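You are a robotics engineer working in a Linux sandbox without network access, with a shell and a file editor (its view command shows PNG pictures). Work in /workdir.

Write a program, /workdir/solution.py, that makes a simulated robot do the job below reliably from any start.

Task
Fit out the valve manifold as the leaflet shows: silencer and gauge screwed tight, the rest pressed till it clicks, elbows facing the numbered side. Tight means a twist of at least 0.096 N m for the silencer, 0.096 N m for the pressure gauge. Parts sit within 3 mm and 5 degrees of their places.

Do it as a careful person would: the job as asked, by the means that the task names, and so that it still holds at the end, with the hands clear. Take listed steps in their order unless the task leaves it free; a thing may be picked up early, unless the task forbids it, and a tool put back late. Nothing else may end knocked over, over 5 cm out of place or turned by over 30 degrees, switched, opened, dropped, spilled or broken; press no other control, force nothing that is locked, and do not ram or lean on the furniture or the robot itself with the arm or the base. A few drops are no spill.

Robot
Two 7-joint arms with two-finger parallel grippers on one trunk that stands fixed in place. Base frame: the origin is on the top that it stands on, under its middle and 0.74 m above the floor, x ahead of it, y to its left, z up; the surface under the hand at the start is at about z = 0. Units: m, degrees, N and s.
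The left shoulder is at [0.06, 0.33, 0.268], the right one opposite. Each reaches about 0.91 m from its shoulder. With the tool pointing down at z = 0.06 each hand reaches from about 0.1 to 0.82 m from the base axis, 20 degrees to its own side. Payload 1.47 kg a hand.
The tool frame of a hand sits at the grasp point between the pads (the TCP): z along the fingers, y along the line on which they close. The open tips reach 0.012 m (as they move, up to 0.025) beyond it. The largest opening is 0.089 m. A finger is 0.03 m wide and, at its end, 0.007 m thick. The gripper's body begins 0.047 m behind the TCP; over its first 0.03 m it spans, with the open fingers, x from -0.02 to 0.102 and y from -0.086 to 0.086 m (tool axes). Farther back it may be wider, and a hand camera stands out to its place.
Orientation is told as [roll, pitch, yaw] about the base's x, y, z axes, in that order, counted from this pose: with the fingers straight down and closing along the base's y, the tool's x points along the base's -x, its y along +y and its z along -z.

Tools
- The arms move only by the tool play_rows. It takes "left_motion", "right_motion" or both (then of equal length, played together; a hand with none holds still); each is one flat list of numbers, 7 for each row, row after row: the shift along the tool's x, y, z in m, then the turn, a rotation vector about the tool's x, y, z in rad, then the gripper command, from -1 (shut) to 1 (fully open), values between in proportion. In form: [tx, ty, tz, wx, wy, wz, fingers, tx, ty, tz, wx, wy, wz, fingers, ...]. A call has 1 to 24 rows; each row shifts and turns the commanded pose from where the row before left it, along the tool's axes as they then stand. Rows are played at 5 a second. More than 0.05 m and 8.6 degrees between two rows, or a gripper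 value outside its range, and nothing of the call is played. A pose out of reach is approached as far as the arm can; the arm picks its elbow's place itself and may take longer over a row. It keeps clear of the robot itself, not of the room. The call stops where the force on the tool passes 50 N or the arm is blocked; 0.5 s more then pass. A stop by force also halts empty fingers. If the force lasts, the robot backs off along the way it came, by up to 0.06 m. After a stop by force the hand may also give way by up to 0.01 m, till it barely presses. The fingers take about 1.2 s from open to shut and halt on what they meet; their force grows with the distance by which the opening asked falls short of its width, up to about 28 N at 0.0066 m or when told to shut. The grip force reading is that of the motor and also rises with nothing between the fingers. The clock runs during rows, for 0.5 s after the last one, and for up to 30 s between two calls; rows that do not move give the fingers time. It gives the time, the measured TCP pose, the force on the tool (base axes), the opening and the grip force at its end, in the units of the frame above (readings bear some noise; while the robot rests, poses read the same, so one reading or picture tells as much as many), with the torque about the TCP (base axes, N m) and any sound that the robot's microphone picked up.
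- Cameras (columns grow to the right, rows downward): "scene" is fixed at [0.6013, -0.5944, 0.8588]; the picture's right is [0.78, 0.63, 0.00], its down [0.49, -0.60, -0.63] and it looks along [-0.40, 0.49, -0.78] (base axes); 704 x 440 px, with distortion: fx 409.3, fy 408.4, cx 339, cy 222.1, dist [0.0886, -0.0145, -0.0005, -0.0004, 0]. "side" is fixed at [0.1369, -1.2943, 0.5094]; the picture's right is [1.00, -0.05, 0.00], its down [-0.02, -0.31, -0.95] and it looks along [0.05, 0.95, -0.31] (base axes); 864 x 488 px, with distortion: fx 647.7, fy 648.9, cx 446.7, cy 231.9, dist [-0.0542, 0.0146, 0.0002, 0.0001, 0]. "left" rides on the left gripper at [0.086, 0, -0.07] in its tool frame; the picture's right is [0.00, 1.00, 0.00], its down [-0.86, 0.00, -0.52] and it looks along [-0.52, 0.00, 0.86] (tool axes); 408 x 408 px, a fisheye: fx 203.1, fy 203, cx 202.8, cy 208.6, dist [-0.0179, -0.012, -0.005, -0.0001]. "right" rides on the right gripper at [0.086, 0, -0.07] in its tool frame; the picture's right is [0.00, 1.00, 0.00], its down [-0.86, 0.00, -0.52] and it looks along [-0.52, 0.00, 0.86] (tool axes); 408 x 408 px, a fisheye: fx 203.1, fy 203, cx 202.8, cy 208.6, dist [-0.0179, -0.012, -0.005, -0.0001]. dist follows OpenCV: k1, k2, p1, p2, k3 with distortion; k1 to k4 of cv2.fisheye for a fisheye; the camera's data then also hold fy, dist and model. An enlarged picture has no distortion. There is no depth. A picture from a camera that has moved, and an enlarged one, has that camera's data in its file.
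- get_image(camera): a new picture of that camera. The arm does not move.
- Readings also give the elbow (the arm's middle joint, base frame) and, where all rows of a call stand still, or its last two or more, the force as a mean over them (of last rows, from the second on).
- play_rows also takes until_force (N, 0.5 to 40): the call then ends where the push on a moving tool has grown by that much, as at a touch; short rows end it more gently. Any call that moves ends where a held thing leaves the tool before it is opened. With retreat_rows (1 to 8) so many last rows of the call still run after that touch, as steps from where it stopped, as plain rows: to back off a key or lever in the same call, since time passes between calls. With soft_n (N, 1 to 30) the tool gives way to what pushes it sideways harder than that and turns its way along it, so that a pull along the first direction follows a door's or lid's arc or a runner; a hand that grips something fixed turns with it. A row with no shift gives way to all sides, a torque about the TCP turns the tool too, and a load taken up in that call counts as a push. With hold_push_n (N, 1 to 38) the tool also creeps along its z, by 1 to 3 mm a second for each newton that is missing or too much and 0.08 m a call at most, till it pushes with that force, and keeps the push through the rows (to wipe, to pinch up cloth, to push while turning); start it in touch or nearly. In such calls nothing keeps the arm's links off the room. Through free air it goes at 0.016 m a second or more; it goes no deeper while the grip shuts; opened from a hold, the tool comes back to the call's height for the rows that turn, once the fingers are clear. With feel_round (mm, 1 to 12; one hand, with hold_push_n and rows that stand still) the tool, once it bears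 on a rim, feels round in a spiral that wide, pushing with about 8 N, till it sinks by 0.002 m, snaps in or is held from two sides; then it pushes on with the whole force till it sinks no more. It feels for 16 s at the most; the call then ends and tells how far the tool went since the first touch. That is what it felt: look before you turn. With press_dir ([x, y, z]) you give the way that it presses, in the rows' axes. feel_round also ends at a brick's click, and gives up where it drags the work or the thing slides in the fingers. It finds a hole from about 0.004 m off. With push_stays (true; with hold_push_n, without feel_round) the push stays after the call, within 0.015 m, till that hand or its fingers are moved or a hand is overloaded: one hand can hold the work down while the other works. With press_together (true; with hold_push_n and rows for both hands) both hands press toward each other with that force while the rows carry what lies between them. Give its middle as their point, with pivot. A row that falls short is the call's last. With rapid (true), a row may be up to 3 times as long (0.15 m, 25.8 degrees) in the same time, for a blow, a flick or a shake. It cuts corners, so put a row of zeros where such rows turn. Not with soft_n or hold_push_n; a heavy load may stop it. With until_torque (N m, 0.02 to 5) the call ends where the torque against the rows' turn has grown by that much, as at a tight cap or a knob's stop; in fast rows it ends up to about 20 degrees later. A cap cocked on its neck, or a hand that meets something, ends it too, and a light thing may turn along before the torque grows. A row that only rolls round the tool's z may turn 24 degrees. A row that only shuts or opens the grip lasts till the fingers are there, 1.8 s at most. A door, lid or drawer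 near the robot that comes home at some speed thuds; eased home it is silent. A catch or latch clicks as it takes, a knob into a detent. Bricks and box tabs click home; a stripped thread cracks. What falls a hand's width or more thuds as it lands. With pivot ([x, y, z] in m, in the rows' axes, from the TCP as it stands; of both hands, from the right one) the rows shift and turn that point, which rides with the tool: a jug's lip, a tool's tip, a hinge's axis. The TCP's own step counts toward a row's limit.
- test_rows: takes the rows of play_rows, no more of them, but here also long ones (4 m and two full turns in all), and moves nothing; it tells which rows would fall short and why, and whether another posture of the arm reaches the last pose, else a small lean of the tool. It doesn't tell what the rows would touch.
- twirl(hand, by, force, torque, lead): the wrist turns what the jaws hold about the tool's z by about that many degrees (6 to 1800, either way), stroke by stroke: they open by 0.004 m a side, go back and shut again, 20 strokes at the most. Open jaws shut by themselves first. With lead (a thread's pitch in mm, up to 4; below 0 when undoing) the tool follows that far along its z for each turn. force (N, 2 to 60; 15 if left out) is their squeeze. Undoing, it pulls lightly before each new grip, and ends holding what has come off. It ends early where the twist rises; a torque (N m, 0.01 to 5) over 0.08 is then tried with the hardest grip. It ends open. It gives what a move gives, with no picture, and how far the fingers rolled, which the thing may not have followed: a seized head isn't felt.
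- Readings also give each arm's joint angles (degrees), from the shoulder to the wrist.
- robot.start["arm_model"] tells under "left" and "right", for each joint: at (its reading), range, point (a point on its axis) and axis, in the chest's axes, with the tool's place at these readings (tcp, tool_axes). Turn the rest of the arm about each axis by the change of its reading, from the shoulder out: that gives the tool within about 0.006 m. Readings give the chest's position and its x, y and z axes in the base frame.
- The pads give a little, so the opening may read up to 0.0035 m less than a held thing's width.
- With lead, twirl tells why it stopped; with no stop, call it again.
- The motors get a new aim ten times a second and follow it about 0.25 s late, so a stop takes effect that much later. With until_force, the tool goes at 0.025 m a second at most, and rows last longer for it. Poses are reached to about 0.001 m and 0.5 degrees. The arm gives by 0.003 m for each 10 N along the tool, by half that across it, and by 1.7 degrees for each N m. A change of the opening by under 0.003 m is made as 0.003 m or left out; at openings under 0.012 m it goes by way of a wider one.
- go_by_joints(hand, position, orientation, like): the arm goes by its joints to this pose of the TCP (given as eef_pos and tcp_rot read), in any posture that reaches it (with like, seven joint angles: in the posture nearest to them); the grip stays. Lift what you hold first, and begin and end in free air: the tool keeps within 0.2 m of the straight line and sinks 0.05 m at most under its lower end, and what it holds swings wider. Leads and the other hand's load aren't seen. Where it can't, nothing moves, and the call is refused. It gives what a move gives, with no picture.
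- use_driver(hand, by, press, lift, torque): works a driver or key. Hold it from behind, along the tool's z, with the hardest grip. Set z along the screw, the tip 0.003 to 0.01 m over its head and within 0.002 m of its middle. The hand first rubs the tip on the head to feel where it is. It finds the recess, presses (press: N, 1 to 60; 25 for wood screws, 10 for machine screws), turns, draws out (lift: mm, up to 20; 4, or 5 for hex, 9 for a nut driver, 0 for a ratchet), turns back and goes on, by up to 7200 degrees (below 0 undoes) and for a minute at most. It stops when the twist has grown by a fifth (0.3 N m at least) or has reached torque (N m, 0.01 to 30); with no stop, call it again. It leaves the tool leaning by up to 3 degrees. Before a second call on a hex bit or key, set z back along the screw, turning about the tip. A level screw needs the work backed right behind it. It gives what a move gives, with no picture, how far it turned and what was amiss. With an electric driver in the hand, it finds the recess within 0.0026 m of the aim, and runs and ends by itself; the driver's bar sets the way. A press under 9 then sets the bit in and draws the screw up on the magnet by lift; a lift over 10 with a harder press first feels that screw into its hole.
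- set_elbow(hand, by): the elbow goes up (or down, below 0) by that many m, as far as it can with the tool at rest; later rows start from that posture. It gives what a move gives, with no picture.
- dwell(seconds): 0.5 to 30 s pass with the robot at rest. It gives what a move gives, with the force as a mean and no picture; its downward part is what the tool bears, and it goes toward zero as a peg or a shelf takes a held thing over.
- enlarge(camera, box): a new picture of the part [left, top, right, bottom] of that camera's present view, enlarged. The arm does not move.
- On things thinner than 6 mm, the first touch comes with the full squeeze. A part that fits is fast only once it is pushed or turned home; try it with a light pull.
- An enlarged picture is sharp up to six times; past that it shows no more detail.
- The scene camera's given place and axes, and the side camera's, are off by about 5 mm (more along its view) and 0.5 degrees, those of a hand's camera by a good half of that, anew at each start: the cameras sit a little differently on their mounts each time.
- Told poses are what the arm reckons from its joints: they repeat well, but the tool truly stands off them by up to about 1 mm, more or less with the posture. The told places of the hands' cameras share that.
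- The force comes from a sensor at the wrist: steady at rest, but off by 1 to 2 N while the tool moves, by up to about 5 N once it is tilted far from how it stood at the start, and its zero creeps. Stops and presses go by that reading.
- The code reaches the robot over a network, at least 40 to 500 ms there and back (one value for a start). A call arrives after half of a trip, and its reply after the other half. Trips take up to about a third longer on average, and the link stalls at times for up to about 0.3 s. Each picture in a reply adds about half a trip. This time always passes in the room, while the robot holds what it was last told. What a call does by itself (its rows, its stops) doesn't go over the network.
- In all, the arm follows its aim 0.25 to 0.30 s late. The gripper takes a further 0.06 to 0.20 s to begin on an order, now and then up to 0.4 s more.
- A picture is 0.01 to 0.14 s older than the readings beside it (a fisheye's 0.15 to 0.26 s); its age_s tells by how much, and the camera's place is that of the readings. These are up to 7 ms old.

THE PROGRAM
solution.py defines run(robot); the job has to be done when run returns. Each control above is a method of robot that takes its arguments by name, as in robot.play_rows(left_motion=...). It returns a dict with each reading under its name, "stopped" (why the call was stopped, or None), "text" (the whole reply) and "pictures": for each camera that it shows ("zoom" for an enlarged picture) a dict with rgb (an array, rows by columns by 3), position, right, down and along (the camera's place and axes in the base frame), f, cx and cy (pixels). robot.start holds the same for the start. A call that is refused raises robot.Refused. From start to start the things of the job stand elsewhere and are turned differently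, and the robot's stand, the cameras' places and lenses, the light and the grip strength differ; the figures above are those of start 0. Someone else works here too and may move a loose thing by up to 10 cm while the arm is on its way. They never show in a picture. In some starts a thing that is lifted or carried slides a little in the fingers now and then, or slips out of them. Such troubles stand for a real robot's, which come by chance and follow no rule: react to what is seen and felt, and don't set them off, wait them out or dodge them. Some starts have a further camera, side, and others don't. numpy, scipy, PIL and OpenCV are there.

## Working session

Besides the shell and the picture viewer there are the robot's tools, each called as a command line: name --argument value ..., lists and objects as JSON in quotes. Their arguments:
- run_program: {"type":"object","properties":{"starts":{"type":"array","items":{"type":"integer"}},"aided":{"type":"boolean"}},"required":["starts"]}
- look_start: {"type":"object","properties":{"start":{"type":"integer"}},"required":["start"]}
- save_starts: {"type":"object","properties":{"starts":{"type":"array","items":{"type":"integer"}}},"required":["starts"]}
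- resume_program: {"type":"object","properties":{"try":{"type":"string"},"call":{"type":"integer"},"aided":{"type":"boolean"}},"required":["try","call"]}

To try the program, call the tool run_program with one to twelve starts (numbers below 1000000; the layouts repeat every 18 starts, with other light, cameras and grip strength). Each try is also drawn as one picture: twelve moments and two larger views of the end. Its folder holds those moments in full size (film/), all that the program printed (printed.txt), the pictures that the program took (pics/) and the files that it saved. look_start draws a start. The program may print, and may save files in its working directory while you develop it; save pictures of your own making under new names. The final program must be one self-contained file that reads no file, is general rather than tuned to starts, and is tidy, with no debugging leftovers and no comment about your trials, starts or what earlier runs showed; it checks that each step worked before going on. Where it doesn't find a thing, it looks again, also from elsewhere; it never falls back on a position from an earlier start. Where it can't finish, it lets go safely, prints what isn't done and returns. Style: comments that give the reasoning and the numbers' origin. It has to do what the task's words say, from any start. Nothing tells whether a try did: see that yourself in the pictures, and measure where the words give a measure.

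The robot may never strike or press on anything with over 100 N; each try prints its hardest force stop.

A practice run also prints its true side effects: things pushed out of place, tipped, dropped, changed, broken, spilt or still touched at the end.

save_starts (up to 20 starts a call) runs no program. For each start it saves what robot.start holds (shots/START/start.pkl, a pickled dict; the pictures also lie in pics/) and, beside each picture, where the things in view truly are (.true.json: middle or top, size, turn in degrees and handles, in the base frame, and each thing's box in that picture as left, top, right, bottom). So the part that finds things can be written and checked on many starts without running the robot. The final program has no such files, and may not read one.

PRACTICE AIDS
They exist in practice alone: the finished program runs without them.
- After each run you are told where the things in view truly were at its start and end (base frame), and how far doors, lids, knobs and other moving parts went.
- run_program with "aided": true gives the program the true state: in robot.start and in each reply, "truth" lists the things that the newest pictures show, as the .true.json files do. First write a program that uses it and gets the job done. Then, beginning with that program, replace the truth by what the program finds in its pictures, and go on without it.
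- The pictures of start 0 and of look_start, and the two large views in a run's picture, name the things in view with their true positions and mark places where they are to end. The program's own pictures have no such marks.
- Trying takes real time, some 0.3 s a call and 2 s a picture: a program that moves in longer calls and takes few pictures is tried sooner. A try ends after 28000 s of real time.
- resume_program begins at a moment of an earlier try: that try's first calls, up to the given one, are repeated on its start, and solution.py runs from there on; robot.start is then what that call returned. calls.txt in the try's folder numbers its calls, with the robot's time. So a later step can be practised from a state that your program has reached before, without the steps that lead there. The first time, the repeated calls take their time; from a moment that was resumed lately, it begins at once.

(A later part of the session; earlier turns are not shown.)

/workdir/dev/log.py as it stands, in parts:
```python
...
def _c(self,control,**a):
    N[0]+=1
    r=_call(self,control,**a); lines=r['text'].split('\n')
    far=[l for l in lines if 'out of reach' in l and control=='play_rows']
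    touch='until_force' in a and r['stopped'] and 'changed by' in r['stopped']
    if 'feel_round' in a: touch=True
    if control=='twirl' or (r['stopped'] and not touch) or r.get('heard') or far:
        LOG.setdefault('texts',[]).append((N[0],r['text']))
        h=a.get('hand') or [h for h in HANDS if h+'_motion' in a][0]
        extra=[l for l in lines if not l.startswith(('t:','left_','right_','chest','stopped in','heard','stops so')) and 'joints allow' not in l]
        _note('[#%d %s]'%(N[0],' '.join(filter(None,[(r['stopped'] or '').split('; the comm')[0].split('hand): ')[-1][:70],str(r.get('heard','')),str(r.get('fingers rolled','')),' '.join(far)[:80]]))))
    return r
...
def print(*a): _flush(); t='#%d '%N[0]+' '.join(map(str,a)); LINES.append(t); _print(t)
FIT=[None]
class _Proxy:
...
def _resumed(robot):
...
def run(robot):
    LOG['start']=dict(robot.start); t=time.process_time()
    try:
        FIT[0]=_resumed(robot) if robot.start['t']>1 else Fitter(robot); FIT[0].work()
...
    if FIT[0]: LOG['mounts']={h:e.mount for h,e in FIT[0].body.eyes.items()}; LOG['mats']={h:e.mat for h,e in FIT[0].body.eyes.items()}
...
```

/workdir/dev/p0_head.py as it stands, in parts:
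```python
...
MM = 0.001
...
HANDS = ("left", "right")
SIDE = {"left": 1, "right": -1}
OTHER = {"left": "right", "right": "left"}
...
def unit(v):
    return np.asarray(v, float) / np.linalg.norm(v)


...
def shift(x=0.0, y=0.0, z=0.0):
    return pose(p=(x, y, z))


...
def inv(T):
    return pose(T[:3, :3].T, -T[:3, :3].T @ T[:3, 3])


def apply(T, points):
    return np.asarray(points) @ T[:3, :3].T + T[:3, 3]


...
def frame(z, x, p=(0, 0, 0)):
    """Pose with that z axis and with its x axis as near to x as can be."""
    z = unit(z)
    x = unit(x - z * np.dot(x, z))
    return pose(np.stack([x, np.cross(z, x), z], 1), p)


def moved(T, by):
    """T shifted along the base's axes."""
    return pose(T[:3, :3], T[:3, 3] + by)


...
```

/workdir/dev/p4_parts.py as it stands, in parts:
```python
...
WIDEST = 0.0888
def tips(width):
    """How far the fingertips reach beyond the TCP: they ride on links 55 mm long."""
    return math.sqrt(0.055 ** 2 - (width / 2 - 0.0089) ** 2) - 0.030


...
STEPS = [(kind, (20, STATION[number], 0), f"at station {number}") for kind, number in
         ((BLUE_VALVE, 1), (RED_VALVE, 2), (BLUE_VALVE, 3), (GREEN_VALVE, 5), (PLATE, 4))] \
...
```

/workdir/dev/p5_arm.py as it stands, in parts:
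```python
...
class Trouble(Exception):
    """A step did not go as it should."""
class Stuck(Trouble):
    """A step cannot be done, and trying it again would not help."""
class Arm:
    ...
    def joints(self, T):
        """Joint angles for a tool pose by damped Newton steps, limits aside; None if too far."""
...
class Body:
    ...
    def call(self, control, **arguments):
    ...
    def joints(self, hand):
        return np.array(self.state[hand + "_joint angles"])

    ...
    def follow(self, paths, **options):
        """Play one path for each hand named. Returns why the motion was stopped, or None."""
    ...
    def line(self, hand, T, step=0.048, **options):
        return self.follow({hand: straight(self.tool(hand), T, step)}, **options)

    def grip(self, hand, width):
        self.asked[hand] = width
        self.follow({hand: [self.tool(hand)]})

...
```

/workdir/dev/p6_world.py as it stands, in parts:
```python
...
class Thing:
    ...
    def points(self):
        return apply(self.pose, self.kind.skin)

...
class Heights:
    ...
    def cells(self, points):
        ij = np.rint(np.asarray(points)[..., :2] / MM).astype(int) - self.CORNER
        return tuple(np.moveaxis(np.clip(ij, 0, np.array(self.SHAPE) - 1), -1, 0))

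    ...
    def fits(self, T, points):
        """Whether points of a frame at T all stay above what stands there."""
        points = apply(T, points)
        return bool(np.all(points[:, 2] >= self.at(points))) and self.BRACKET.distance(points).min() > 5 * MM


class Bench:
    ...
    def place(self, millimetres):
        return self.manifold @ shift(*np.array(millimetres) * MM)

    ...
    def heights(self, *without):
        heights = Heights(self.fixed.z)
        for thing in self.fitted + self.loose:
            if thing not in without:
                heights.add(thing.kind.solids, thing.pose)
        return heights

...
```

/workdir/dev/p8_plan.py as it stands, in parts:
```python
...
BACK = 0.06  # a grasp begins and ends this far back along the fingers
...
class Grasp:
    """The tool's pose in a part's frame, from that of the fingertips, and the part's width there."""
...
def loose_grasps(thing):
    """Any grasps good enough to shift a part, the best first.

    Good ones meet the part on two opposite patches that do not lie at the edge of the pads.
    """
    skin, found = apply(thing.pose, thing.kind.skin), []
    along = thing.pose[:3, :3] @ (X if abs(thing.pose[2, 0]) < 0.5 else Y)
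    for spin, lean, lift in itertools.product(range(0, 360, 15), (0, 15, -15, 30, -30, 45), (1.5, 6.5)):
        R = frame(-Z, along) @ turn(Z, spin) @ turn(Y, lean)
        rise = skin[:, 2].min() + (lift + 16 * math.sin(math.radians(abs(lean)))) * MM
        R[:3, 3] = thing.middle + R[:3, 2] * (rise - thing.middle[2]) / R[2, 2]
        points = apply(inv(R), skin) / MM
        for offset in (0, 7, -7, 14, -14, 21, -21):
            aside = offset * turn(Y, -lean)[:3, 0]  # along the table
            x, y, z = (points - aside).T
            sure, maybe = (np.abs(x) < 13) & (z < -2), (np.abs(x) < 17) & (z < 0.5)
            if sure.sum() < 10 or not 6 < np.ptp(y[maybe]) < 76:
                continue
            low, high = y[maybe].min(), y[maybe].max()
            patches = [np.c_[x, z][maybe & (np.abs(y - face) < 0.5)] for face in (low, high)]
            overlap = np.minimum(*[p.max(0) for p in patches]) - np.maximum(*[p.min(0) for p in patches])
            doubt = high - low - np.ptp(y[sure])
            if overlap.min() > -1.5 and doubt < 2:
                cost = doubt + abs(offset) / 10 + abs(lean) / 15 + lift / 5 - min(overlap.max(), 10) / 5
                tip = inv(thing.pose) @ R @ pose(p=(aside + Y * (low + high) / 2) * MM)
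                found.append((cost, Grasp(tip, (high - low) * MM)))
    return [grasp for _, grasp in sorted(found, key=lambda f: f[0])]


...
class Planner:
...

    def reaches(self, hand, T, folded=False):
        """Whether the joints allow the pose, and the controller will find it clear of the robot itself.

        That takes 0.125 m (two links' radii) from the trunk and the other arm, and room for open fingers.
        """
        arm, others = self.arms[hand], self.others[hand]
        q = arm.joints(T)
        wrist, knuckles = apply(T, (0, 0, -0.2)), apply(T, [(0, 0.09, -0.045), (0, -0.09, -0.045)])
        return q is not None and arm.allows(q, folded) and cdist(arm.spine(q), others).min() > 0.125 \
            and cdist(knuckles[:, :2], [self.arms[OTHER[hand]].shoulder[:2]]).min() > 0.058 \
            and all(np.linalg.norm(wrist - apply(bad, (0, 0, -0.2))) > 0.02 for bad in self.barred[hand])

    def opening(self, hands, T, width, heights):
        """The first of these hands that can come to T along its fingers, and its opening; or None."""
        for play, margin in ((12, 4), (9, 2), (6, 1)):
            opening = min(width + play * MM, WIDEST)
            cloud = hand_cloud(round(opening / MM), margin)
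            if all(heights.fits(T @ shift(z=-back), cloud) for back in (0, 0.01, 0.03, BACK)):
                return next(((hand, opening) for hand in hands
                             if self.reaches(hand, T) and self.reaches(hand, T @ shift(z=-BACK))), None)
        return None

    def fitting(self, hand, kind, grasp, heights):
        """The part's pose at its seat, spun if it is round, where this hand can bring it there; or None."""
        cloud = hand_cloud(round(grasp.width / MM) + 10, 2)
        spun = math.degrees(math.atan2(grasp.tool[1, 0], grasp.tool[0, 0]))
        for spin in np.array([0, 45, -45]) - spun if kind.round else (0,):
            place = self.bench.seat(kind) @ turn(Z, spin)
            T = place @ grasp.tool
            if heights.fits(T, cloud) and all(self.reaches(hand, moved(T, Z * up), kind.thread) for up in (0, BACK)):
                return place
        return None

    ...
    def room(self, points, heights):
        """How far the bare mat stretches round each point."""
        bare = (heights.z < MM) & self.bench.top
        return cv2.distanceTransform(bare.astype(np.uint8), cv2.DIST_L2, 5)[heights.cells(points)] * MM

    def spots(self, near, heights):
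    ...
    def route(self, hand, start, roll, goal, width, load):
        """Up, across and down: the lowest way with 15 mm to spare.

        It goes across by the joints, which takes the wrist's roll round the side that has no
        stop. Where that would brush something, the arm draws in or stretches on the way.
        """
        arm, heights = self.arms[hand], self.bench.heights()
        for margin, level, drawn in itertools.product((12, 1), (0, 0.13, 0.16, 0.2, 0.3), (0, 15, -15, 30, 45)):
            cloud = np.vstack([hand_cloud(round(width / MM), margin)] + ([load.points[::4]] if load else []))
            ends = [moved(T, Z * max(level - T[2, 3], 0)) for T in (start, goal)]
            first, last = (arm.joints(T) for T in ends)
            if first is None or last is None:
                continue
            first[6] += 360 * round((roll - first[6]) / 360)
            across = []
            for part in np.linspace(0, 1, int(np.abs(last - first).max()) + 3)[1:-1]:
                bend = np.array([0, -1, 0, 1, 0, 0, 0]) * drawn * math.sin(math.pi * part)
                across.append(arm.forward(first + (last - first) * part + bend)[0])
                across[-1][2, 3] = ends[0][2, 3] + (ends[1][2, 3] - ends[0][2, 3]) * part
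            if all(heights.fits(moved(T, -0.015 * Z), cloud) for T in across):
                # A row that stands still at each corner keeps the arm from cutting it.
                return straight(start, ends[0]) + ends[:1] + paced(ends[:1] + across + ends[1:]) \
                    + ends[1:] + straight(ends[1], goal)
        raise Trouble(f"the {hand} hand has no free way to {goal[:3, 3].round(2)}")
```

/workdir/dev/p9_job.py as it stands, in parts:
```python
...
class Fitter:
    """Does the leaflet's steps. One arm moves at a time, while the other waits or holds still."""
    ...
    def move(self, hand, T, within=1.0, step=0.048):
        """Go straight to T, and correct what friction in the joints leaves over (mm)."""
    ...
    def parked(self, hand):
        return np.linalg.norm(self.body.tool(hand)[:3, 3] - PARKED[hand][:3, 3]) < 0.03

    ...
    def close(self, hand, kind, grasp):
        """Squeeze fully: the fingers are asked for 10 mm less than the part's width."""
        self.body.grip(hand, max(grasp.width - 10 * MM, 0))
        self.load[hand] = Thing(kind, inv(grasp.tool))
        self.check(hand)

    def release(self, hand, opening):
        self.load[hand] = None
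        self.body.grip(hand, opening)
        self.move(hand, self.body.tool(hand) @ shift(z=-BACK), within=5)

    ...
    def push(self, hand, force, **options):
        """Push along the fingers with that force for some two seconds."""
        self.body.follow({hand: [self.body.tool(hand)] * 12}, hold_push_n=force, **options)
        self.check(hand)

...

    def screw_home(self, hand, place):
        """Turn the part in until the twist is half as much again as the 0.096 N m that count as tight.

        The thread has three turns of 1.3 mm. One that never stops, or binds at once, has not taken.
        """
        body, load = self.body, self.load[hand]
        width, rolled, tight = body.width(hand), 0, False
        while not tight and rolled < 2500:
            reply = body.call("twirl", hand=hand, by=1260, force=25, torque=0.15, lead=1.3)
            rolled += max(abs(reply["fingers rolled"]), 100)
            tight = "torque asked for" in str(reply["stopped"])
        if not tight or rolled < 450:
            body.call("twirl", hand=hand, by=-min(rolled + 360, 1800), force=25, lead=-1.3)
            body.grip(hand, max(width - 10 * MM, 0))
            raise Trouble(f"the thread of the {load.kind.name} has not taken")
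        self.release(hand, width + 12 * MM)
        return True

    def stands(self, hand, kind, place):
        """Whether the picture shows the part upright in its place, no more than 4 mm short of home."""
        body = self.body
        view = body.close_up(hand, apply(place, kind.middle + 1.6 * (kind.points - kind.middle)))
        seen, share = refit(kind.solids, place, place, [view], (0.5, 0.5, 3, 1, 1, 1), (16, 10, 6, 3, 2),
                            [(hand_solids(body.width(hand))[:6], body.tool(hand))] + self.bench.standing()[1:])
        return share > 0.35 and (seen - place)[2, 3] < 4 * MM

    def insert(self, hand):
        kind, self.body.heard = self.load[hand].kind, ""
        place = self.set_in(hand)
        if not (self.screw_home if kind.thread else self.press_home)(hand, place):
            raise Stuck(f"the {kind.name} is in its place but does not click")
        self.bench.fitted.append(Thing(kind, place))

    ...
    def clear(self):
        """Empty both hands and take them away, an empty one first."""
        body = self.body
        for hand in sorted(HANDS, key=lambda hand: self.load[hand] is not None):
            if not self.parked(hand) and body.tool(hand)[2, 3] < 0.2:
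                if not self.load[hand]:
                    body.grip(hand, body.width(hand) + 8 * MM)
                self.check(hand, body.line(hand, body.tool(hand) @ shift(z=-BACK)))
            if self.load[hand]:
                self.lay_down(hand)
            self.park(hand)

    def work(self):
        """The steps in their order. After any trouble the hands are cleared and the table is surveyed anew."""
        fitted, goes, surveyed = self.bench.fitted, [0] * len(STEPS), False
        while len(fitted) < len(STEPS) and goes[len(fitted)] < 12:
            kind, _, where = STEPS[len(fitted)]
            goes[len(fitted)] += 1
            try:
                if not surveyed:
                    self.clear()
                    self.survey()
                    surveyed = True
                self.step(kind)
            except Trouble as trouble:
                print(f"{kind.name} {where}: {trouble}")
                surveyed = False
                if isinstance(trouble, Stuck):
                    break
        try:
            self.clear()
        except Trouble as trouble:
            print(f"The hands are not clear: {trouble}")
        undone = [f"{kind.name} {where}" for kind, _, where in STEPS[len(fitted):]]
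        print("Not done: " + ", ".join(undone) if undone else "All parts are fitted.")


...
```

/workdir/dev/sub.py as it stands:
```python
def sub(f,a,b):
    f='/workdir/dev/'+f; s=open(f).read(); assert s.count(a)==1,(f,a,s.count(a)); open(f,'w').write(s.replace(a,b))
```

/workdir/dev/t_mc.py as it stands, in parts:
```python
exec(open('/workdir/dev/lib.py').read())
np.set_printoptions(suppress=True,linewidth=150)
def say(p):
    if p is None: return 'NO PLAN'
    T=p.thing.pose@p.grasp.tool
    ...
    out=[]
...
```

View /tmp/a.png

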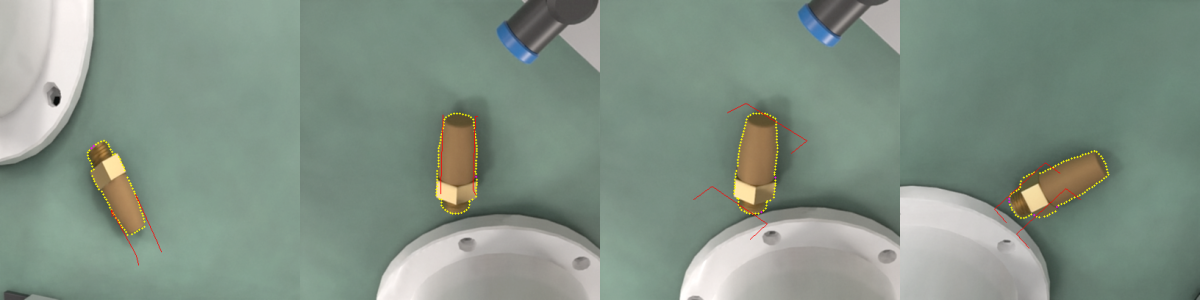

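```bash
cd /workdir/dev; python3 - <<'E'
exec(open('sub.py').read())
sub('p8_plan.py','''(np.abs(x) < 17) & (z < 0.5)''','''(np.abs(x) < 18) & (z < 1.5)''')
sub('p8_plan.py','''and doubt < 2:''','''and doubt < 0.7:  # a part that widens past the pads would be squeezed out''')
sub('p8_plan.py','''    def reaches(self, hand, T, folded=False):''','''    def reaches(self, hand, T, opening=WIDEST, folded=False):''')
sub('p8_plan.py','''That takes 0.125 m (two links' radii) from the trunk and the other arm, and room for open fingers.''','''That takes 0.13 m (two links' radii) from the trunk and the other arm, and room for the knuckles.''')
sub('p8_plan.py','''apply(T, [(0, 0.09, -0.045), (0, -0.09, -0.045)])''','''apply(T, np.outer((1, -1), Y) * (0.079 + 0.4 * opening) - 0.045 * Z)''')
sub('p8_plan.py','''.min() > 0.125 \\
            and cdist(knuckles[:, :2], [self.arms[OTHER[hand]].shoulder[:2]]).min() > 0.058''','''.min() > 0.13 \\
            and cdist(knuckles[:, :2], [self.arms[OTHER[hand]].shoulder[:2]]).min() > 0.06''')
sub('p8_plan.py','''                             if self.reaches(hand, T) and self.reaches(hand, T @ shift(z=-BACK))), None)''',
'''                             if all(self.reaches(hand, T @ shift(z=-back), opening) for back in (0, BACK))), None)''')
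sub('p8_plan.py','''            if heights.fits(T, cloud) and all(self.reaches(hand, moved(T, Z * up), kind.thread) for up in (0, BACK)):''',
'''            if heights.fits(T, cloud) and all(self.reaches(hand, moved(T, Z * up), grasp.width, kind.thread)
                                              for up in (0, BACK)):''')
sub('p8_plan.py','''        """How far the bare mat stretches round each point."""
        bare = (heights.z < MM) & self.bench.top
        return cv2.distanceTransform(bare.astype(np.uint8), cv2.DIST_L2, 5)[heights.cells(points)] * MM
''','''        """How far the bare mat stretches round each point. Close to the arms' columns it is of no use."""
        bare = (heights.z < MM) & self.bench.top
        columns = cdist(points[:, :2], [arm.shoulder[:2] for arm in self.arms.values()]).min(1) - 0.085
        return np.minimum(cv2.distanceTransform(bare.astype(np.uint8), cv2.DIST_L2, 5)[heights.cells(points)] * MM,
                          columns)
''')
sub('p8_plan.py','''        stop. Where that would brush something, the arm draws in or stretches on the way.
        """''','''        stop. Where that would brush something, the arm draws in or stretches on the way, or
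        the way up and down slants toward the middle of its reach.
        """''')
sub('p8_plan.py','''        for margin, level, drawn in itertools.product((12, 1), (0, 0.13, 0.16, 0.2, 0.3), (0, 15, -15, 30, 45)):''',
'''        middle = np.array((0.33, 0.15 * SIDE[hand], 0))
        for margin, slant, level, drawn in itertools.product((12, 1), (0, 0.06, 0.12), (0, 0.13, 0.16, 0.2, 0.3),
                                                             (0, 15, -15, 30, 45)):''')
sub('p8_plan.py','''            ends = [moved(T, Z * max(level - T[2, 3], 0)) for T in (start, goal)]
            first, last = (arm.joints(T) for T in ends)
            if first is None or last is None:''','''            ends = [moved(T, Z * max(level - T[2, 3], 0) + slant * unit((middle - T[:3, 3]) * (1, 1, 0)))
                    for T in (start, goal)]
            first, last = (arm.joints(T) for T in ends)
            if first is None or last is None:''')
s=open('p9_job.py').read()
a=s.index("    def screw_home("); b=s.index("    def stands(")
s=s[:a]+'''    def screw_home(self, hand, place):
        """Turn the part in until the twist is half as much again as the 0.096 N m that count as tight.

        Returns whether it got so. The thread has three turns of 1.3 mm.
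        """
        body, kind, width = self.body, self.load[hand].kind, self.body.width(hand)
        # The part stands in its hole by itself, while the tool's axis is set on the thread's.
        body.grip(hand, width + 8 * MM)
        self.load[hand], tool = None, body.tool(hand)
        self.move(hand, frame(-Z, tool[:3, 0], (*place[:2, 3], tool[2, 3])), within=0.5)
        rolled, tight = 0, False
        for _ in range(8):
            if body.joints(hand)[3] > 172:  # this near to its own foot, the arm needs its elbow swung aside
                body.call("set_elbow", hand=hand, by=-0.1)
            reply = body.call("twirl", hand=hand, by=1260, force=25, torque=0.15, lead=1.3)
            rolled += reply["fingers rolled"]
            tight = "torque asked for" in str(reply["stopped"])
            if tight and rolled < 360:  # bound within the first turn: it is crossed, so undo it
                body.call("twirl", hand=hand, by=-rolled - 90, force=25, lead=-1.3)
                rolled, tight = 0, False
            elif tight:
                break
            elif rolled > 1800:  # it should be home by now; a light pull tells whether the thread has taken
                self.close(hand, kind, Grasp(inv(place) @ body.tool(hand) @ shift(z=tips(width)), width))
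                if not body.line(hand, moved(body.tool(hand), 6 * MM * Z), step=0.002, until_force=6):
                    raise Trouble(f"the thread of the {kind.name} has not taken")
                self.load[hand] = None
        self.release(hand, width + 12 * MM)
        return tight

'''+s[b:]
open('p9_job.py','w').write(s)
sub('p9_job.py','''f"the {kind.name} is in its place but does not click"''','''f"the {kind.name} is in its place but does not {'get tight' if kind.thread else 'click'}"''')
sub('p9_job.py','''        """Push along the fingers with that force for some two seconds."""
        self.body.follow({hand: [self.body.tool(hand)] * 12}, hold_push_n=force, **options)
''','''        """Push straight down with that force for some two seconds."""
        tool = self.body.tool(hand)
        self.body.follow({hand: [tool] * 12}, hold_push_n=force, press_dir=(-tool[2, :3]).tolist(), **options)
''')
a='''        """Empty both hands and take them away, an empty one first."""
        body = self.body
        for hand in sorted(HANDS, key=lambda hand: self.load[hand] is not None):
            if not self.parked(hand) and body.tool(hand)[2, 3] < 0.2:
'''
sub('p9_job.py',a,'''        """Empty the hands that are at work and take them away, an empty one first."""
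        body = self.body
        for hand in sorted(HANDS, key=lambda hand: (self.parked(hand), self.load[hand] is not None)):
            if body.tool(hand)[2, 3] < 0.1:
''')
sub('p9_job.py',"goes[len(fitted)] < 12","goes[len(fitted)] < 16")
sub('log.py','''        FIT[0]=_resumed(robot)''','''        if FIRST:
            STEPS[:]=[STEPS[i] for i in FIRST]+[s for i,s in enumerate(STEPS) if i not in FIRST]; _st=Fitter.step
            def st(self,kind):
                if len(self.bench.fitted)>=len(FIRST): raise Stuck('enough')
                return _st(self,kind)
            Fitter.step=st
        FIT[0]=_resumed(robot)''')
sub('log.py',"FIT=[None]","FIT=[None]; FIRST=[]")
sub('log.py',"if control=='twirl' or (r","if control in('twirl','set_elbow') or (r")
sub('log.py',"' '.join(far)[:80]","' '.join(far).split('can: ')[-1][:90]")
E
python3 t_mc.py; grep -n "def clear" -A16 p9_job.py
```

```text
== 18 0
== 46 10
   sil [0.217 0.022] l w0/0 lean 15 [ 0.19 -0.06] > sil [ 0.193 -0.065] r w18/30 lean 0 None 5.8s
== 47 11
   elb [ 0.187 -0.444] r w0/0 lean 22 [ 0.17 -0.42] > elb [ 0.172 -0.418] l w48/57 lean 30 [ 0.46 -0.3 ] > elb [ 0.46 -0.3 ] r w8/20 lean 0 None 5.5s
   gau [ 0.197 -0.335] l w40/46 lean 0 [ 0.38 -0.3 ] > sil [ 0.151 -0.276] l w0/0 lean 22 [ 0.11 -0.2 ] > sil [ 0.106 -0.198] l w45/57 lean 15 [ 0.38 -0.2 ] > sil [ 0.38 -0.2 ] r w18/30 lean 0 None 6.2s
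== 48 12
== 50 14
   elb [ 0.251 -0.126] l w0/0 lean 12 [ 0.16 -0.15] > elb [ 0.164 -0.15 ] r w8/20 lean 0 None 1.2s
== 51 15
== 53 17
333:    def clear(self):
334-        """Empty the hands that are at work and take them away, an empty one first."""
335-        body = self.body
336-        for hand in sorted(HANDS, key=lambda hand: (self.parked(hand), self.load[hand] is not None)):
337-            if body.tool(hand)[2, 3] < 0.1:
338-                if not self.load[hand]:
339-                    body.grip(hand, body.width(hand) + 8 * MM)
340-                self.check(hand, body.line(hand, body.tool(hand) @ shift(z=-BACK)))
341-            if self.load[hand]:
342-                self.lay_down(hand)
343-            self.park(hand)
344-
345-    def work(self):
346-        """The steps in their order. After any trouble the hands are cleared and the table is surveyed anew."""
347-        fitted, goes, surveyed = self.bench.fitted, [0] * len(STEPS), False
348-        while len(fitted) < len(STEPS) and goes[len(fitted)] < 16:
349-            kind, _, where = STEPS[len(fitted)]
```

```bash
cd /workdir; ls; ls dev; wc -l dev/p[0-9]*.py; cat dev/build.sh; cat dev/log.py
```

```text
dev
pics
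runs
shots
solution.py
start0
RESUME
base.py
base2.py
build.sh
cam.py
e1.py
e10.py
e11.py
e2.py
e3.py
e4.py
e5.py
e6.py
e7.py
e8.py
e9.py
kin0.py
lib.py
log.py
mont.py
ortho.py
p0_head.py
p1_shape.py
p2_view.py
p3_eye.py
p4_parts.py
p5_arm.py
p6_world.py
p7_find.py
p8_plan.py
p9_job.py
shapefit.py
sub.py
t_ba.py
t_ba2.py
t_cache.py
t_col.py
t_fin.py
t_fin2.py
t_fin3.py
t_find.py
t_mc.py
t_np.py
t_np2.py
t_parts.py
t_re.py
t_reach.py
tx.py
   79 dev/p0_head.py
   34 dev/p1_shape.py
  195 dev/p2_view.py
   30 dev/p3_eye.py
  147 dev/p4_parts.py
  151 dev/p5_arm.py
  166 dev/p6_world.py
  145 dev/p7_find.py
  291 dev/p8_plan.py
  371 dev/p9_job.py
 1609 total
#!/bin/bash
# usage: build.sh [extra dev files]
cd /workdir/dev
cat p[0-9]*.py > ../solution.py
for f in "$@"; do printf '\n\n' >> ../solution.py; cat $f >> ../solution.py; done
python3 -c "import ast;ast.parse(open('/workdir/solution.py').read())" && wc -l ../solution.py
import pickle,time,traceback
np.set_printoptions(suppress=True,linewidth=200)
LOG={'views':[],'marks':[]}; N=[0]; VERBOSE=True
_call=Body.call
def _c(self,control,**a):
    N[0]+=1
    r=_call(self,control,**a); lines=r['text'].split('\n')
    far=[l for l in lines if 'out of reach' in l and control=='play_rows']
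    touch='until_force' in a and r['stopped'] and 'changed by' in r['stopped']
    if 'feel_round' in a: touch=True
    if control in('twirl','set_elbow') or (r['stopped'] and not touch) or r.get('heard') or far:
        LOG.setdefault('texts',[]).append((N[0],r['text']))
        h=a.get('hand') or [h for h in HANDS if h+'_motion' in a][0]
        extra=[l for l in lines if not l.startswith(('t:','left_','right_','chest','stopped in','heard','stops so')) and 'joints allow' not in l]
        _note('[#%d %s]'%(N[0],' '.join(filter(None,[(r['stopped'] or '').split('; the comm')[0].split('hand): ')[-1][:70],str(r.get('heard','')),str(r.get('fingers rolled','')),' '.join(far).split('can: ')[-1][:90]]))))
    return r
Body.call=_c
_pic=Body.picture
def _p(self,hand,box=None):
    v=_pic(self,hand,box); F=FIT[0]
    who=[f.name for f in traceback.extract_stack() if f.name in('survey','look','hand_over','aim','stands')][-1:]
    LOG['views'].append(dict(n=N[0],h=hand,who=who and who[0],pic=v.data,tool=v.tool,tools={h:self.tool(h) for h in HANDS},w={h:self.width(h) for h in HANDS},
        mount=v.eye.mount,load={h:l and (l.kind.name,l.pose) for h,l in F.load.items()},manifold=F.bench.manifold,fitted=[(t.kind.name,t.pose) for t in F.bench.fitted],
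        loose=[(t.kind.name,t.pose,t.down,t.score) for t in F.bench.loose],truth=self.state.get('truth')))
    return v
Body.picture=_p
BUF=[]
def _note(t): BUF.append(t)
def _flush():
    if BUF: LINES.append(' '.join(BUF)); BUF.clear()
def _wrap(name,show):
    f=getattr(Fitter,name)
    def g(self,*a,**k):
        n=N[0]; r=f(self,*a,**k); s=show(self,r,*a,**k)
        if s: _note(s)
        return r
    setattr(Fitter,name,g)
def _mm(v): return ','.join('%.1f'%x for x in np.array(v)*1000)
_wrap('survey',lambda s,r:'#%d SURVEY '%N[0]+' '.join('%s%.1f'%(t.kind.name[:3],t.score) for t in s.bench.loose))
_wrap('look',lambda s,r,t,p:'#%d look %s %s %s'%(N[0],r[0][0],t.kind.name[:3],r[1] and ('%s %.2f'%(_mm(r[1].middle),r[1].score))))
_wrap('pick',lambda s,r,p:'w%.1f/%.1f%s'%(s.body.width(p.hand)*1000,p.grasp.width*1000,' ASIDE' if p.aside else ''))
_wrap('shove',lambda s,r,p:'SHOVE to %s'%_mm(p.aside.middle))
PL=[None]
def _aim(s,r,h,p): PL[0]=r; return '#%d seat %s'%(N[0],_mm((r-p)[:2,3]))
_wrap('aim',_aim)
def _left(s,h): return '%.1f'%((s.body.tool(h)@s.load[h].pose-PL[0])[2,3]*1000) if s.load[h] else '-'
_wrap('push',lambda s,r,h,f,**k:'%d%s:%s'%(f,'F' if k else '',_left(s,h)))
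_wrap('stands',lambda s,r,*a:'STANDS %s'%r)
def _ins(s,r,h): _note('ok %s t=%.0f'%(h[0],s.body.state['t'])); _flush()
_wrap('insert',_ins)
_rs=refit_swung
def refit_swung(solids,T,pinch,axis,*a):
    r=_rs(solids,T,pinch,axis,*a); _note('%s %.2f %s %.0fd'%('pass' if axis is X else 'held',r[1],_mm(apply(inv(T),r[0][:3,3])),angle(inv(T)@r[0]))); return r
LINES=[]; _print=print
def print(*a): _flush(); t='#%d '%N[0]+' '.join(map(str,a)); LINES.append(t); _print(t)
FIT=[None]; FIRST=[]
class _Proxy:
    def __init__(s,robot,start): s._r=robot; s.start=start
    def __getattr__(s,k): return getattr(s._r,k)
def _resumed(robot):
    import glob
    run,n=open('/workdir/dev/RESUME').read().split(); n=int(n); N[0]=n
    D=pickle.load(open(glob.glob('/workdir/runs/%s*/log.pkl'%run)[-1],'rb')); K={k.name:k for k,_,_ in STEPS}
    F=Fitter(_Proxy(robot,D['start'])); F.body.state.update(robot.start); LOG['start']=D['start']
    for h,e in F.body.eyes.items(): e.mount=D['mounts'][h]; e.mat=D['mats'][h]; F.body.asked[h]=F.body.width(h)
    first=[v for v in D['views'] if v['who']=='survey' and v['pic'].get('model')=='fisheye'][:8]; LOG['views']+=first
    v=([v for v in D['views'] if v['n']>n]+D['views'][-1:])[0]; B=F.bench; B.manifold=v['manifold']; F.surveys=1
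    lay_out(B,[Chart(View(w['pic'],w['tool'],F.body.eyes[w['h']]),WIDEST) for w in first])
    B.fitted=[Thing(K[k],T) for k,T in v['fitted']]; B.loose=[Thing(K[k],T,d,s) for k,T,d,s in v['loose']]
    return F
def run(robot):
    LOG['start']=dict(robot.start); t=time.process_time()
    try:
        if FIRST:
            STEPS[:]=[STEPS[i] for i in FIRST]+[s for i,s in enumerate(STEPS) if i not in FIRST]; _st=Fitter.step
            def st(self,kind):
                if len(self.bench.fitted)>=len(FIRST): raise Stuck('enough')
                return _st(self,kind)
            Fitter.step=st
        FIT[0]=_resumed(robot) if robot.start['t']>1 else Fitter(robot); FIT[0].work()
    except Exception: print(''.join(traceback.format_exc().splitlines(True)[-7:]))
    if FIT[0]: LOG['mounts']={h:e.mount for h,e in FIT[0].body.eyes.items()}; LOG['mats']={h:e.mat for h,e in FIT[0].body.eyes.items()}
    pickle.dump(LOG,open('log.pkl','wb')); print('cpu %.0f'%(time.process_time()-t)); open('trace.txt','w').write('\n'.join(LINES)+'\n')
```

```bash
cd /workdir/dev; cat p0_head.py p5_arm.py p6_world.py
```

```text
"""Fit out the valve manifold as its leaflet shows."""
import functools
import itertools
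import math

import cv2
import numpy as np
from scipy.spatial import ConvexHull
from scipy.spatial.distance import cdist
from scipy.spatial.transform import Rotation

MM = 0.001
X, Y, Z = np.eye(3)
HANDS = ("left", "right")
SIDE = {"left": 1, "right": -1}
OTHER = {"left": "right", "right": "left"}


# ---------------------------------------------------------------- poses

def unit(v):
    return np.asarray(v, float) / np.linalg.norm(v)


def pose(R=None, p=(0, 0, 0)):
    T = np.eye(4)
    T[:3, :3] = np.eye(3) if R is None else R
    T[:3, 3] = p
    return T


def shift(x=0.0, y=0.0, z=0.0):
    return pose(p=(x, y, z))


def turn(axis, degrees):
    return pose(cv2.Rodrigues(unit(axis) * math.radians(degrees))[0])


def twist(v):
    """Pose from a shift (m) and a rotation vector (rad)."""
    return pose(cv2.Rodrigues(np.array(v[3:6], float))[0], v[:3])


def inv(T):
    return pose(T[:3, :3].T, -T[:3, :3].T @ T[:3, 3])


def apply(T, points):
    return np.asarray(points) @ T[:3, :3].T + T[:3, 3]


def rotvec(T):
    return Rotation.from_matrix(T[:3, :3]).as_rotvec()


def angle(T):
    return math.degrees(np.linalg.norm(rotvec(T)))


def frame(z, x, p=(0, 0, 0)):
    """Pose with that z axis and with its x axis as near to x as can be."""
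    z = unit(z)
    x = unit(x - z * np.dot(x, z))
    return pose(np.stack([x, np.cross(z, x), z], 1), p)


def moved(T, by):
    """T shifted along the base's axes."""
    return pose(T[:3, :3], T[:3, 3] + by)


DOWN = np.diag([-1.0, 1.0, -1.0])  # the tool's axes at roll = pitch = yaw = 0


def tool_pose(position, rpy):
    return pose(Rotation.from_euler("xyz", rpy, degrees=True).as_matrix() @ DOWN, position)


# ---------------------------------------------------------------- arms

class Trouble(Exception):
    """A step did not go as it should."""


class Stuck(Trouble):
    """A step cannot be done, and trying it again would not help."""


class Arm:
    """One arm's kinematics. Plans keep the third joint at 0, which is the elbow-up posture."""

    def __init__(self, start, hand):
        model = start["arm_model"][hand]
        chest = pose(np.array(start["chest axes"]).T, start["chest position"])
        self.at, self.range = np.array(model["at"]), np.array(model["range"])
        self.points = apply(chest, model["point"])
        self.axes = np.array(model["axis"]) @ chest[:3, :3].T
        self.tool = chest @ pose(Rotation.from_matrix(np.array(model["tool_axes"]).T).as_matrix(), model["tcp"])
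        self.shoulder = self.points[0]

    def forward(self, joints):
        """The tool's pose, and a point and the axis of each joint."""
        T, points, axes = np.eye(4), [], []
        for point, axis, change in zip(self.points, self.axes, np.radians(joints - self.at)):
            points.append(apply(T, point))
            axes.append(T[:3, :3] @ axis)
            R = cv2.Rodrigues(axis * change)[0]
            T = T @ pose(R, point - R @ point)
        return T @ self.tool, np.array(points), np.array(axes)

    def joints(self, T):
        """Joint angles for a tool pose by damped Newton steps, limits aside; None if too far."""
        wrist = apply(T, (0, 0, -0.25)) - self.shoulder
        q = np.array([self.axes[0, 2] * math.degrees(math.atan2(wrist[1], wrist[0])), 0, 0, 120, 0, 60, 0.0])
        now = self.forward(q)
        q[6] = math.degrees(now[2][6] @ rotvec(T @ inv(now[0])))
        free = [0, 1, 3, 4, 5, 6]
        for _ in range(30):
            now, points, axes = self.forward(q)
            error = np.r_[T[:3, 3] - now[:3, 3], 0.3 * rotvec(T @ inv(now))]
            if np.linalg.norm(error) < 2e-4:
                return (q + 180) % 360 - 180 + 360 * (np.arange(7) == 3) * (q > 180)
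            J = np.vstack([np.cross(axes, now[:3, 3] - points).T, 0.3 * axes.T])[:, free]
            step = np.degrees(J.T @ np.linalg.solve(J @ J.T + 1e-4 * np.eye(6), error))
            q[free] += step * min(1, 30 / np.abs(step).max())
        return None

    def allows(self, joints, folded):
        """Whether each joint has some room left, the wrist's roll the most, and the elbow is still bent.

        Where it has to, the arm gets 20 mm nearer to its own foot by swinging its folded elbow aside.
        """
        room = np.minimum(joints - self.range[:, 0], self.range[:, 1] - joints)
        return joints[3] > 35 and bool(np.all(room > (4, 4, 4, -2.5 if folded else 3, 4, 4, 15)))

    def spine(self, joints):
        """Points along the middle of the arm, from its foot to the gripper's body."""
        T, points, _ = self.forward(joints)
        knots = np.vstack([self.shoulder * (1, 1, 0), points[[0, 3, 5, 6]], apply(T, (0, 0, -0.09))])
        return np.concatenate([np.linspace(a, b, 5) for a, b in zip(knots, knots[1:])])


def straight(start, end, step=0.048, swing=8.3):
    """Poses from just after start to end, close enough to be one row each."""
    change = inv(start) @ end
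    count = math.ceil(max(np.linalg.norm(change[:3, 3]) / step, angle(change) / swing, 1e-6))
    whole = np.r_[change[:3, 3], rotvec(change)]
    return [start @ twist(whole * k / count) for k in range(1, count + 1)]


def paced(poses):
    """As few of these closely spaced poses, after the first, as keep each step within a row."""
    path = poses[:1]
    for this, following in zip(poses, poses[1:]):
        if len(straight(path[-1], following)) > 1:
            path += straight(path[-1], this)
    return path[1:] + straight(path[-1], poses[-1])


class Body:
    """The robot's controls in terms of poses, with the latest readings."""

    def __init__(self, robot):
        self.robot, self.state = robot, dict(robot.start)
        self.arms = {hand: Arm(robot.start, hand) for hand in HANDS}
        self.eyes = {hand: Eye(robot.start["pictures"][hand], self.tool(hand)) for hand in HANDS}
        self.asked = {hand: self.width(hand) for hand in HANDS}
        self.heard = ""

    def call(self, control, **arguments):
        try:
            reply = getattr(self.robot, control)(**arguments)
        except self.robot.Refused as refusal:
            raise Trouble(f"{control} was refused: {refusal}")
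        self.state.update(reply)
        self.heard += str(reply.get("heard", ""))
        return reply

    def tool(self, hand):
        return tool_pose(self.state[hand + "_eef_pos"], self.state[hand + "_tcp_rot"])

    def width(self, hand):
        return self.state[hand + "_grip_width"]

    def force(self, hand):
        return np.array(self.state[hand + "_contact_force"])

    def joints(self, hand):
        return np.array(self.state[hand + "_joint angles"])

    def rows(self, hand, path):
        grip = float(np.clip(2 * self.asked[hand] / WIDEST - 1, -1, 1))
        steps = [inv(a) @ b for a, b in zip([self.tool(hand)] + path, path)]
        return [[*map(float, step[:3, 3]), *map(float, rotvec(step)), grip] for step in steps]

    def follow(self, paths, **options):
        """Play one path for each hand named. Returns why the motion was stopped, or None."""
        count = max(map(len, paths.values()))
        rows = {hand: self.rows(hand, path + path[-1:] * (count - len(path))) for hand, path in paths.items()}
        for first in range(0, count, 24):
            motions = {hand + "_motion": sum(own[first:first + 24], []) for hand, own in rows.items()}
            if self.call("play_rows", **motions, **options)["stopped"]:
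                break
        return self.state["stopped"]

    def line(self, hand, T, step=0.048, **options):
        return self.follow({hand: straight(self.tool(hand), T, step)}, **options)

    def grip(self, hand, width):
        self.asked[hand] = width
        self.follow({hand: [self.tool(hand)]})

    def picture(self, hand, box=None):
        """The hand camera's whole view, or the part in a box of its pixels, enlarged."""
        if box is None:
            picture = self.call("get_image", camera=hand)["pictures"][hand]
        else:
            picture = self.call("enlarge", camera=hand, box=[int(v) for v in box])["pictures"]["zoom"]
        return View(picture, self.tool(hand), self.eyes[hand])

    def close_up(self, hand, points):
        """An enlarged picture of the points, up to the six times that stay sharp."""
        eye = self.eyes[hand]
        uv = pixels(eye.lens, apply(inv(self.tool(hand) @ eye.mount), points))
        half = np.clip(np.ptp(uv, axis=0).max() / 2, eye.size / 12, eye.size / 3)
        middle = np.clip((uv.min(0) + uv.max(0)) / 2, half, eye.size - 1 - half)
        return self.picture(hand, np.r_[middle - half, middle + half])


# ---------------------------------------------------------------- the bench

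class Thing:
    """A part with its pose, the way that it rests and how well the pictures bore it out."""

    def __init__(self, kind, T, down=-Z, score=1.0):
        self.kind, self.pose, self.down, self.score = kind, T, down, score

    @property
    def middle(self):
        return apply(self.pose, self.kind.middle)

    @property
    def points(self):
        return apply(self.pose, self.kind.skin)

    def overlaps(self, other):
        """Whether a third of one of the two lies within 4 mm of the other."""
        if np.linalg.norm(self.middle - other.middle) > 0.08:
            return False
        near = cdist(self.points[::5, :2], other.points[::5, :2]) < 4 * MM
        return max(near.any(0).mean(), near.any(1).mean()) > 1 / 3


class Heights:
    """The height of whatever stands on the table, for each square millimetre."""

    CORNER, SHAPE = np.array([-200, -1000]), (1100, 2000)
    BRACKET = box(DARK, (-120, 80), (-28, 28), (90, 122))  # on the robot's foot, with free air under it

    def __init__(self, z=None):
        self.z = np.zeros(self.SHAPE, np.float32) if z is None else z.copy()

    def cells(self, points):
        ij = np.rint(np.asarray(points)[..., :2] / MM).astype(int) - self.CORNER
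        return tuple(np.moveaxis(np.clip(ij, 0, np.array(self.SHAPE) - 1), -1, 0))

    def at(self, points):
        return self.z[self.cells(points)]

    def add(self, solids, T):
        for solid in solids:
            i, j = self.cells(apply(T, solid.points))
            grid = np.mgrid[i.min():i.max() + 1, j.min():j.max() + 1].reshape(2, -1)
            ground = np.c_[(grid.T + self.CORNER) * MM, np.zeros(grid.shape[1])]
            sky = apply(inv(T), ground.mean(0) + 100 * Z)  # so far up that its rays are all but plumb
            enter, leave = solid.crossing(sky, apply(inv(T), ground) - sky)
            self.z[tuple(grid)] = np.maximum(self.z[tuple(grid)], np.where(enter < leave, 100 * (1 - enter), 0))
        return self

    def fits(self, T, points):
        """Whether points of a frame at T all stay above what stands there."""
        points = apply(T, points)
        return bool(np.all(points[:, 2] >= self.at(points))) and self.BRACKET.distance(points).min() > 5 * MM


class Bench:
    """What stands where."""

    def __init__(self, shoulders):
        self.manifold, self.loose, self.fitted = None, [], []
        # The robot itself: a foot and a leaning pole in the middle, and the arms' columns.
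        self.robot = [lathe(STEEL, [(0, 104), (122, 104)]), box(DARK, (-120, 15), (-20, 20), (0, 500))] \
            + [lathe(STEEL, profile, (x / MM, y / MM, 0)) for x, y, _ in shoulders
               for profile in ([(0, 128), (14, 128)], [(0, 100), (400, 100)])]
        self.fixed = Heights().add(self.robot, np.eye(4))
        self.top = None  # the cells of the table where a part can lie

    def place(self, millimetres):
        return self.manifold @ shift(*np.array(millimetres) * MM)

    def seat(self, kind):
        """The place that the next part of this kind is to have."""
        return next(self.place(place) for other, place, _ in STEPS[len(self.fitted):] if other is kind)

    def missing(self):
        """The kinds of the parts that are still to be fitted."""
        return list(dict.fromkeys(kind for kind, _, _ in STEPS[len(self.fitted):]))

    def standing(self):
        """The manifold and all on it, as (solids, pose)."""
        return [(FLANGES + HOLDER + MANIFOLD + PEGS, self.manifold)] \
            + [(thing.kind.solids, thing.pose) for thing in self.fitted]

    def heights(self, *without):
        heights = Heights(self.fixed.z)
        for thing in self.fitted + self.loose:
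            if thing not in without:
                heights.add(thing.kind.solids, thing.pose)
        return heights

    def enter(self, thing):
        """Add a loose part. Two that overlap are the same seen twice, and the better sight counts."""
        same = [other for other in self.loose if thing.overlaps(other)]
        if thing.score > max([0.1] + [other.score for other in same]):
            self.loose = [other for other in self.loose if other not in same] + [thing]


class Chart:
    """A picture's colour classes redrawn on the table's plane, a pixel to the millimetre."""

    def __init__(self, view, width):
        self.view, self.lens = view, view.camera[:3, 3]
        # Beyond 55 degrees from the plumb line things hide one another and grow too coarse.
        around = np.mgrid[-1:1:150j, -1:1:150j].reshape(2, -1).T
        around = around[np.hypot(*around.T) < 1] * 1.43 * self.lens[2] + self.lens[:2]
        around = around[view.inside(view.pixels(np.c_[around, np.zeros(len(around))]))] / MM
        self.corner = np.floor(around.min(0)).astype(int)
        size = np.ceil(np.ptp(around, axis=0) / 4).astype(int)
        ground = self.ground(np.moveaxis(np.mgrid[:4 * size[0], :4 * size[1]], 0, -1))
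        uv = view.pixels(ground)
        classes = view.classes(view.smooth)
        self.classes = np.concatenate([view.sample(uv, classes[..., k:k + 4].copy()) for k in (0, 4)], -1)
        origin = view.eye.mount[:3, 3]
        rays = apply(inv(view.tool), ground[2::4, 2::4].reshape(-1, 3)) - origin
        hidden = np.zeros(len(rays), bool)
        for solid in hand_solids(width):
            enter, leave = solid.crossing(origin, rays)
            hidden |= (enter < leave) & (enter > 0.05 * MM / self.lens[2]) & (solid.distance(origin[None]) > 0.01)
        hidden = cv2.dilate(hidden.reshape(size).astype(np.uint8), np.ones((3, 3))).repeat(4, 0).repeat(4, 1)
        self.seen = view.inside(uv) & (hidden == 0) \
            & (np.linalg.norm(ground - self.lens, axis=-1) < 1.74 * self.lens[2])

    def ground(self, ij, z=0.0):
        """The points at height z that these pixels show."""
        points = np.concatenate([(ij + self.corner) * MM, np.zeros(np.shape(ij)[:-1] + (1,))], -1)
        return points + (self.lens - points) * z / self.lens[2]

    def pixels(self, points):
        rays = points - self.lens
        return (self.lens[:2] - rays[..., :2] * self.lens[2] / np.minimum(rays[..., 2:], -0.02)) / MM - self.corner

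    def shows(self, thing):
        ij = np.rint(self.pixels(thing.points)).astype(int)
        return bool(np.all((ij >= 0) & (ij < self.seen.shape))) and self.seen[tuple(ij.T)].mean() > 0.9

    def paint(self, image, solids, T, corner=(0, 0)):
        """Draw the solids' classes, the far ones first and the marks that face the camera last."""
        lens = apply(inv(T), self.lens)
        for solid in sorted(solids, key=lambda s: (s.mark, 0 if s.mark else -np.linalg.norm(s.middle - lens))):
            if not solid.mark or lens[2] > solid.middle[2]:
                ji = (self.pixels(apply(T, solid.points)) - corner)[:, ::-1]
                cv2.fillConvexPoly(image, cv2.convexHull(np.rint(ji * 8).astype(np.int32)), solid.colour, shift=3)
        return image


def reframe(image, corner, new_corner, new_shape):
    """An image of the table, cut or padded to another window."""
    return cv2.warpAffine(image.astype(np.float32), np.c_[np.eye(2), (corner - new_corner)[::-1]], new_shape[::-1])


def halved(image):
    high, wide = image.shape[0] // 2, image.shape[1] // 2
    return cv2.resize(image[:2 * high, :2 * wide].astype(np.float32), (wide, high), interpolation=cv2.INTER_AREA)


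def grown(mask, by):
    """A mask widened by so many pixels."""
    return cv2.distanceTransform((~mask).astype(np.uint8), cv2.DIST_L2, 5) <= by


def opened(mask, across):
    """What is left of a mask where a disc that wide (px) fits into it."""
    return grown(~grown(~mask, across / 2), across / 2 + 1)
```

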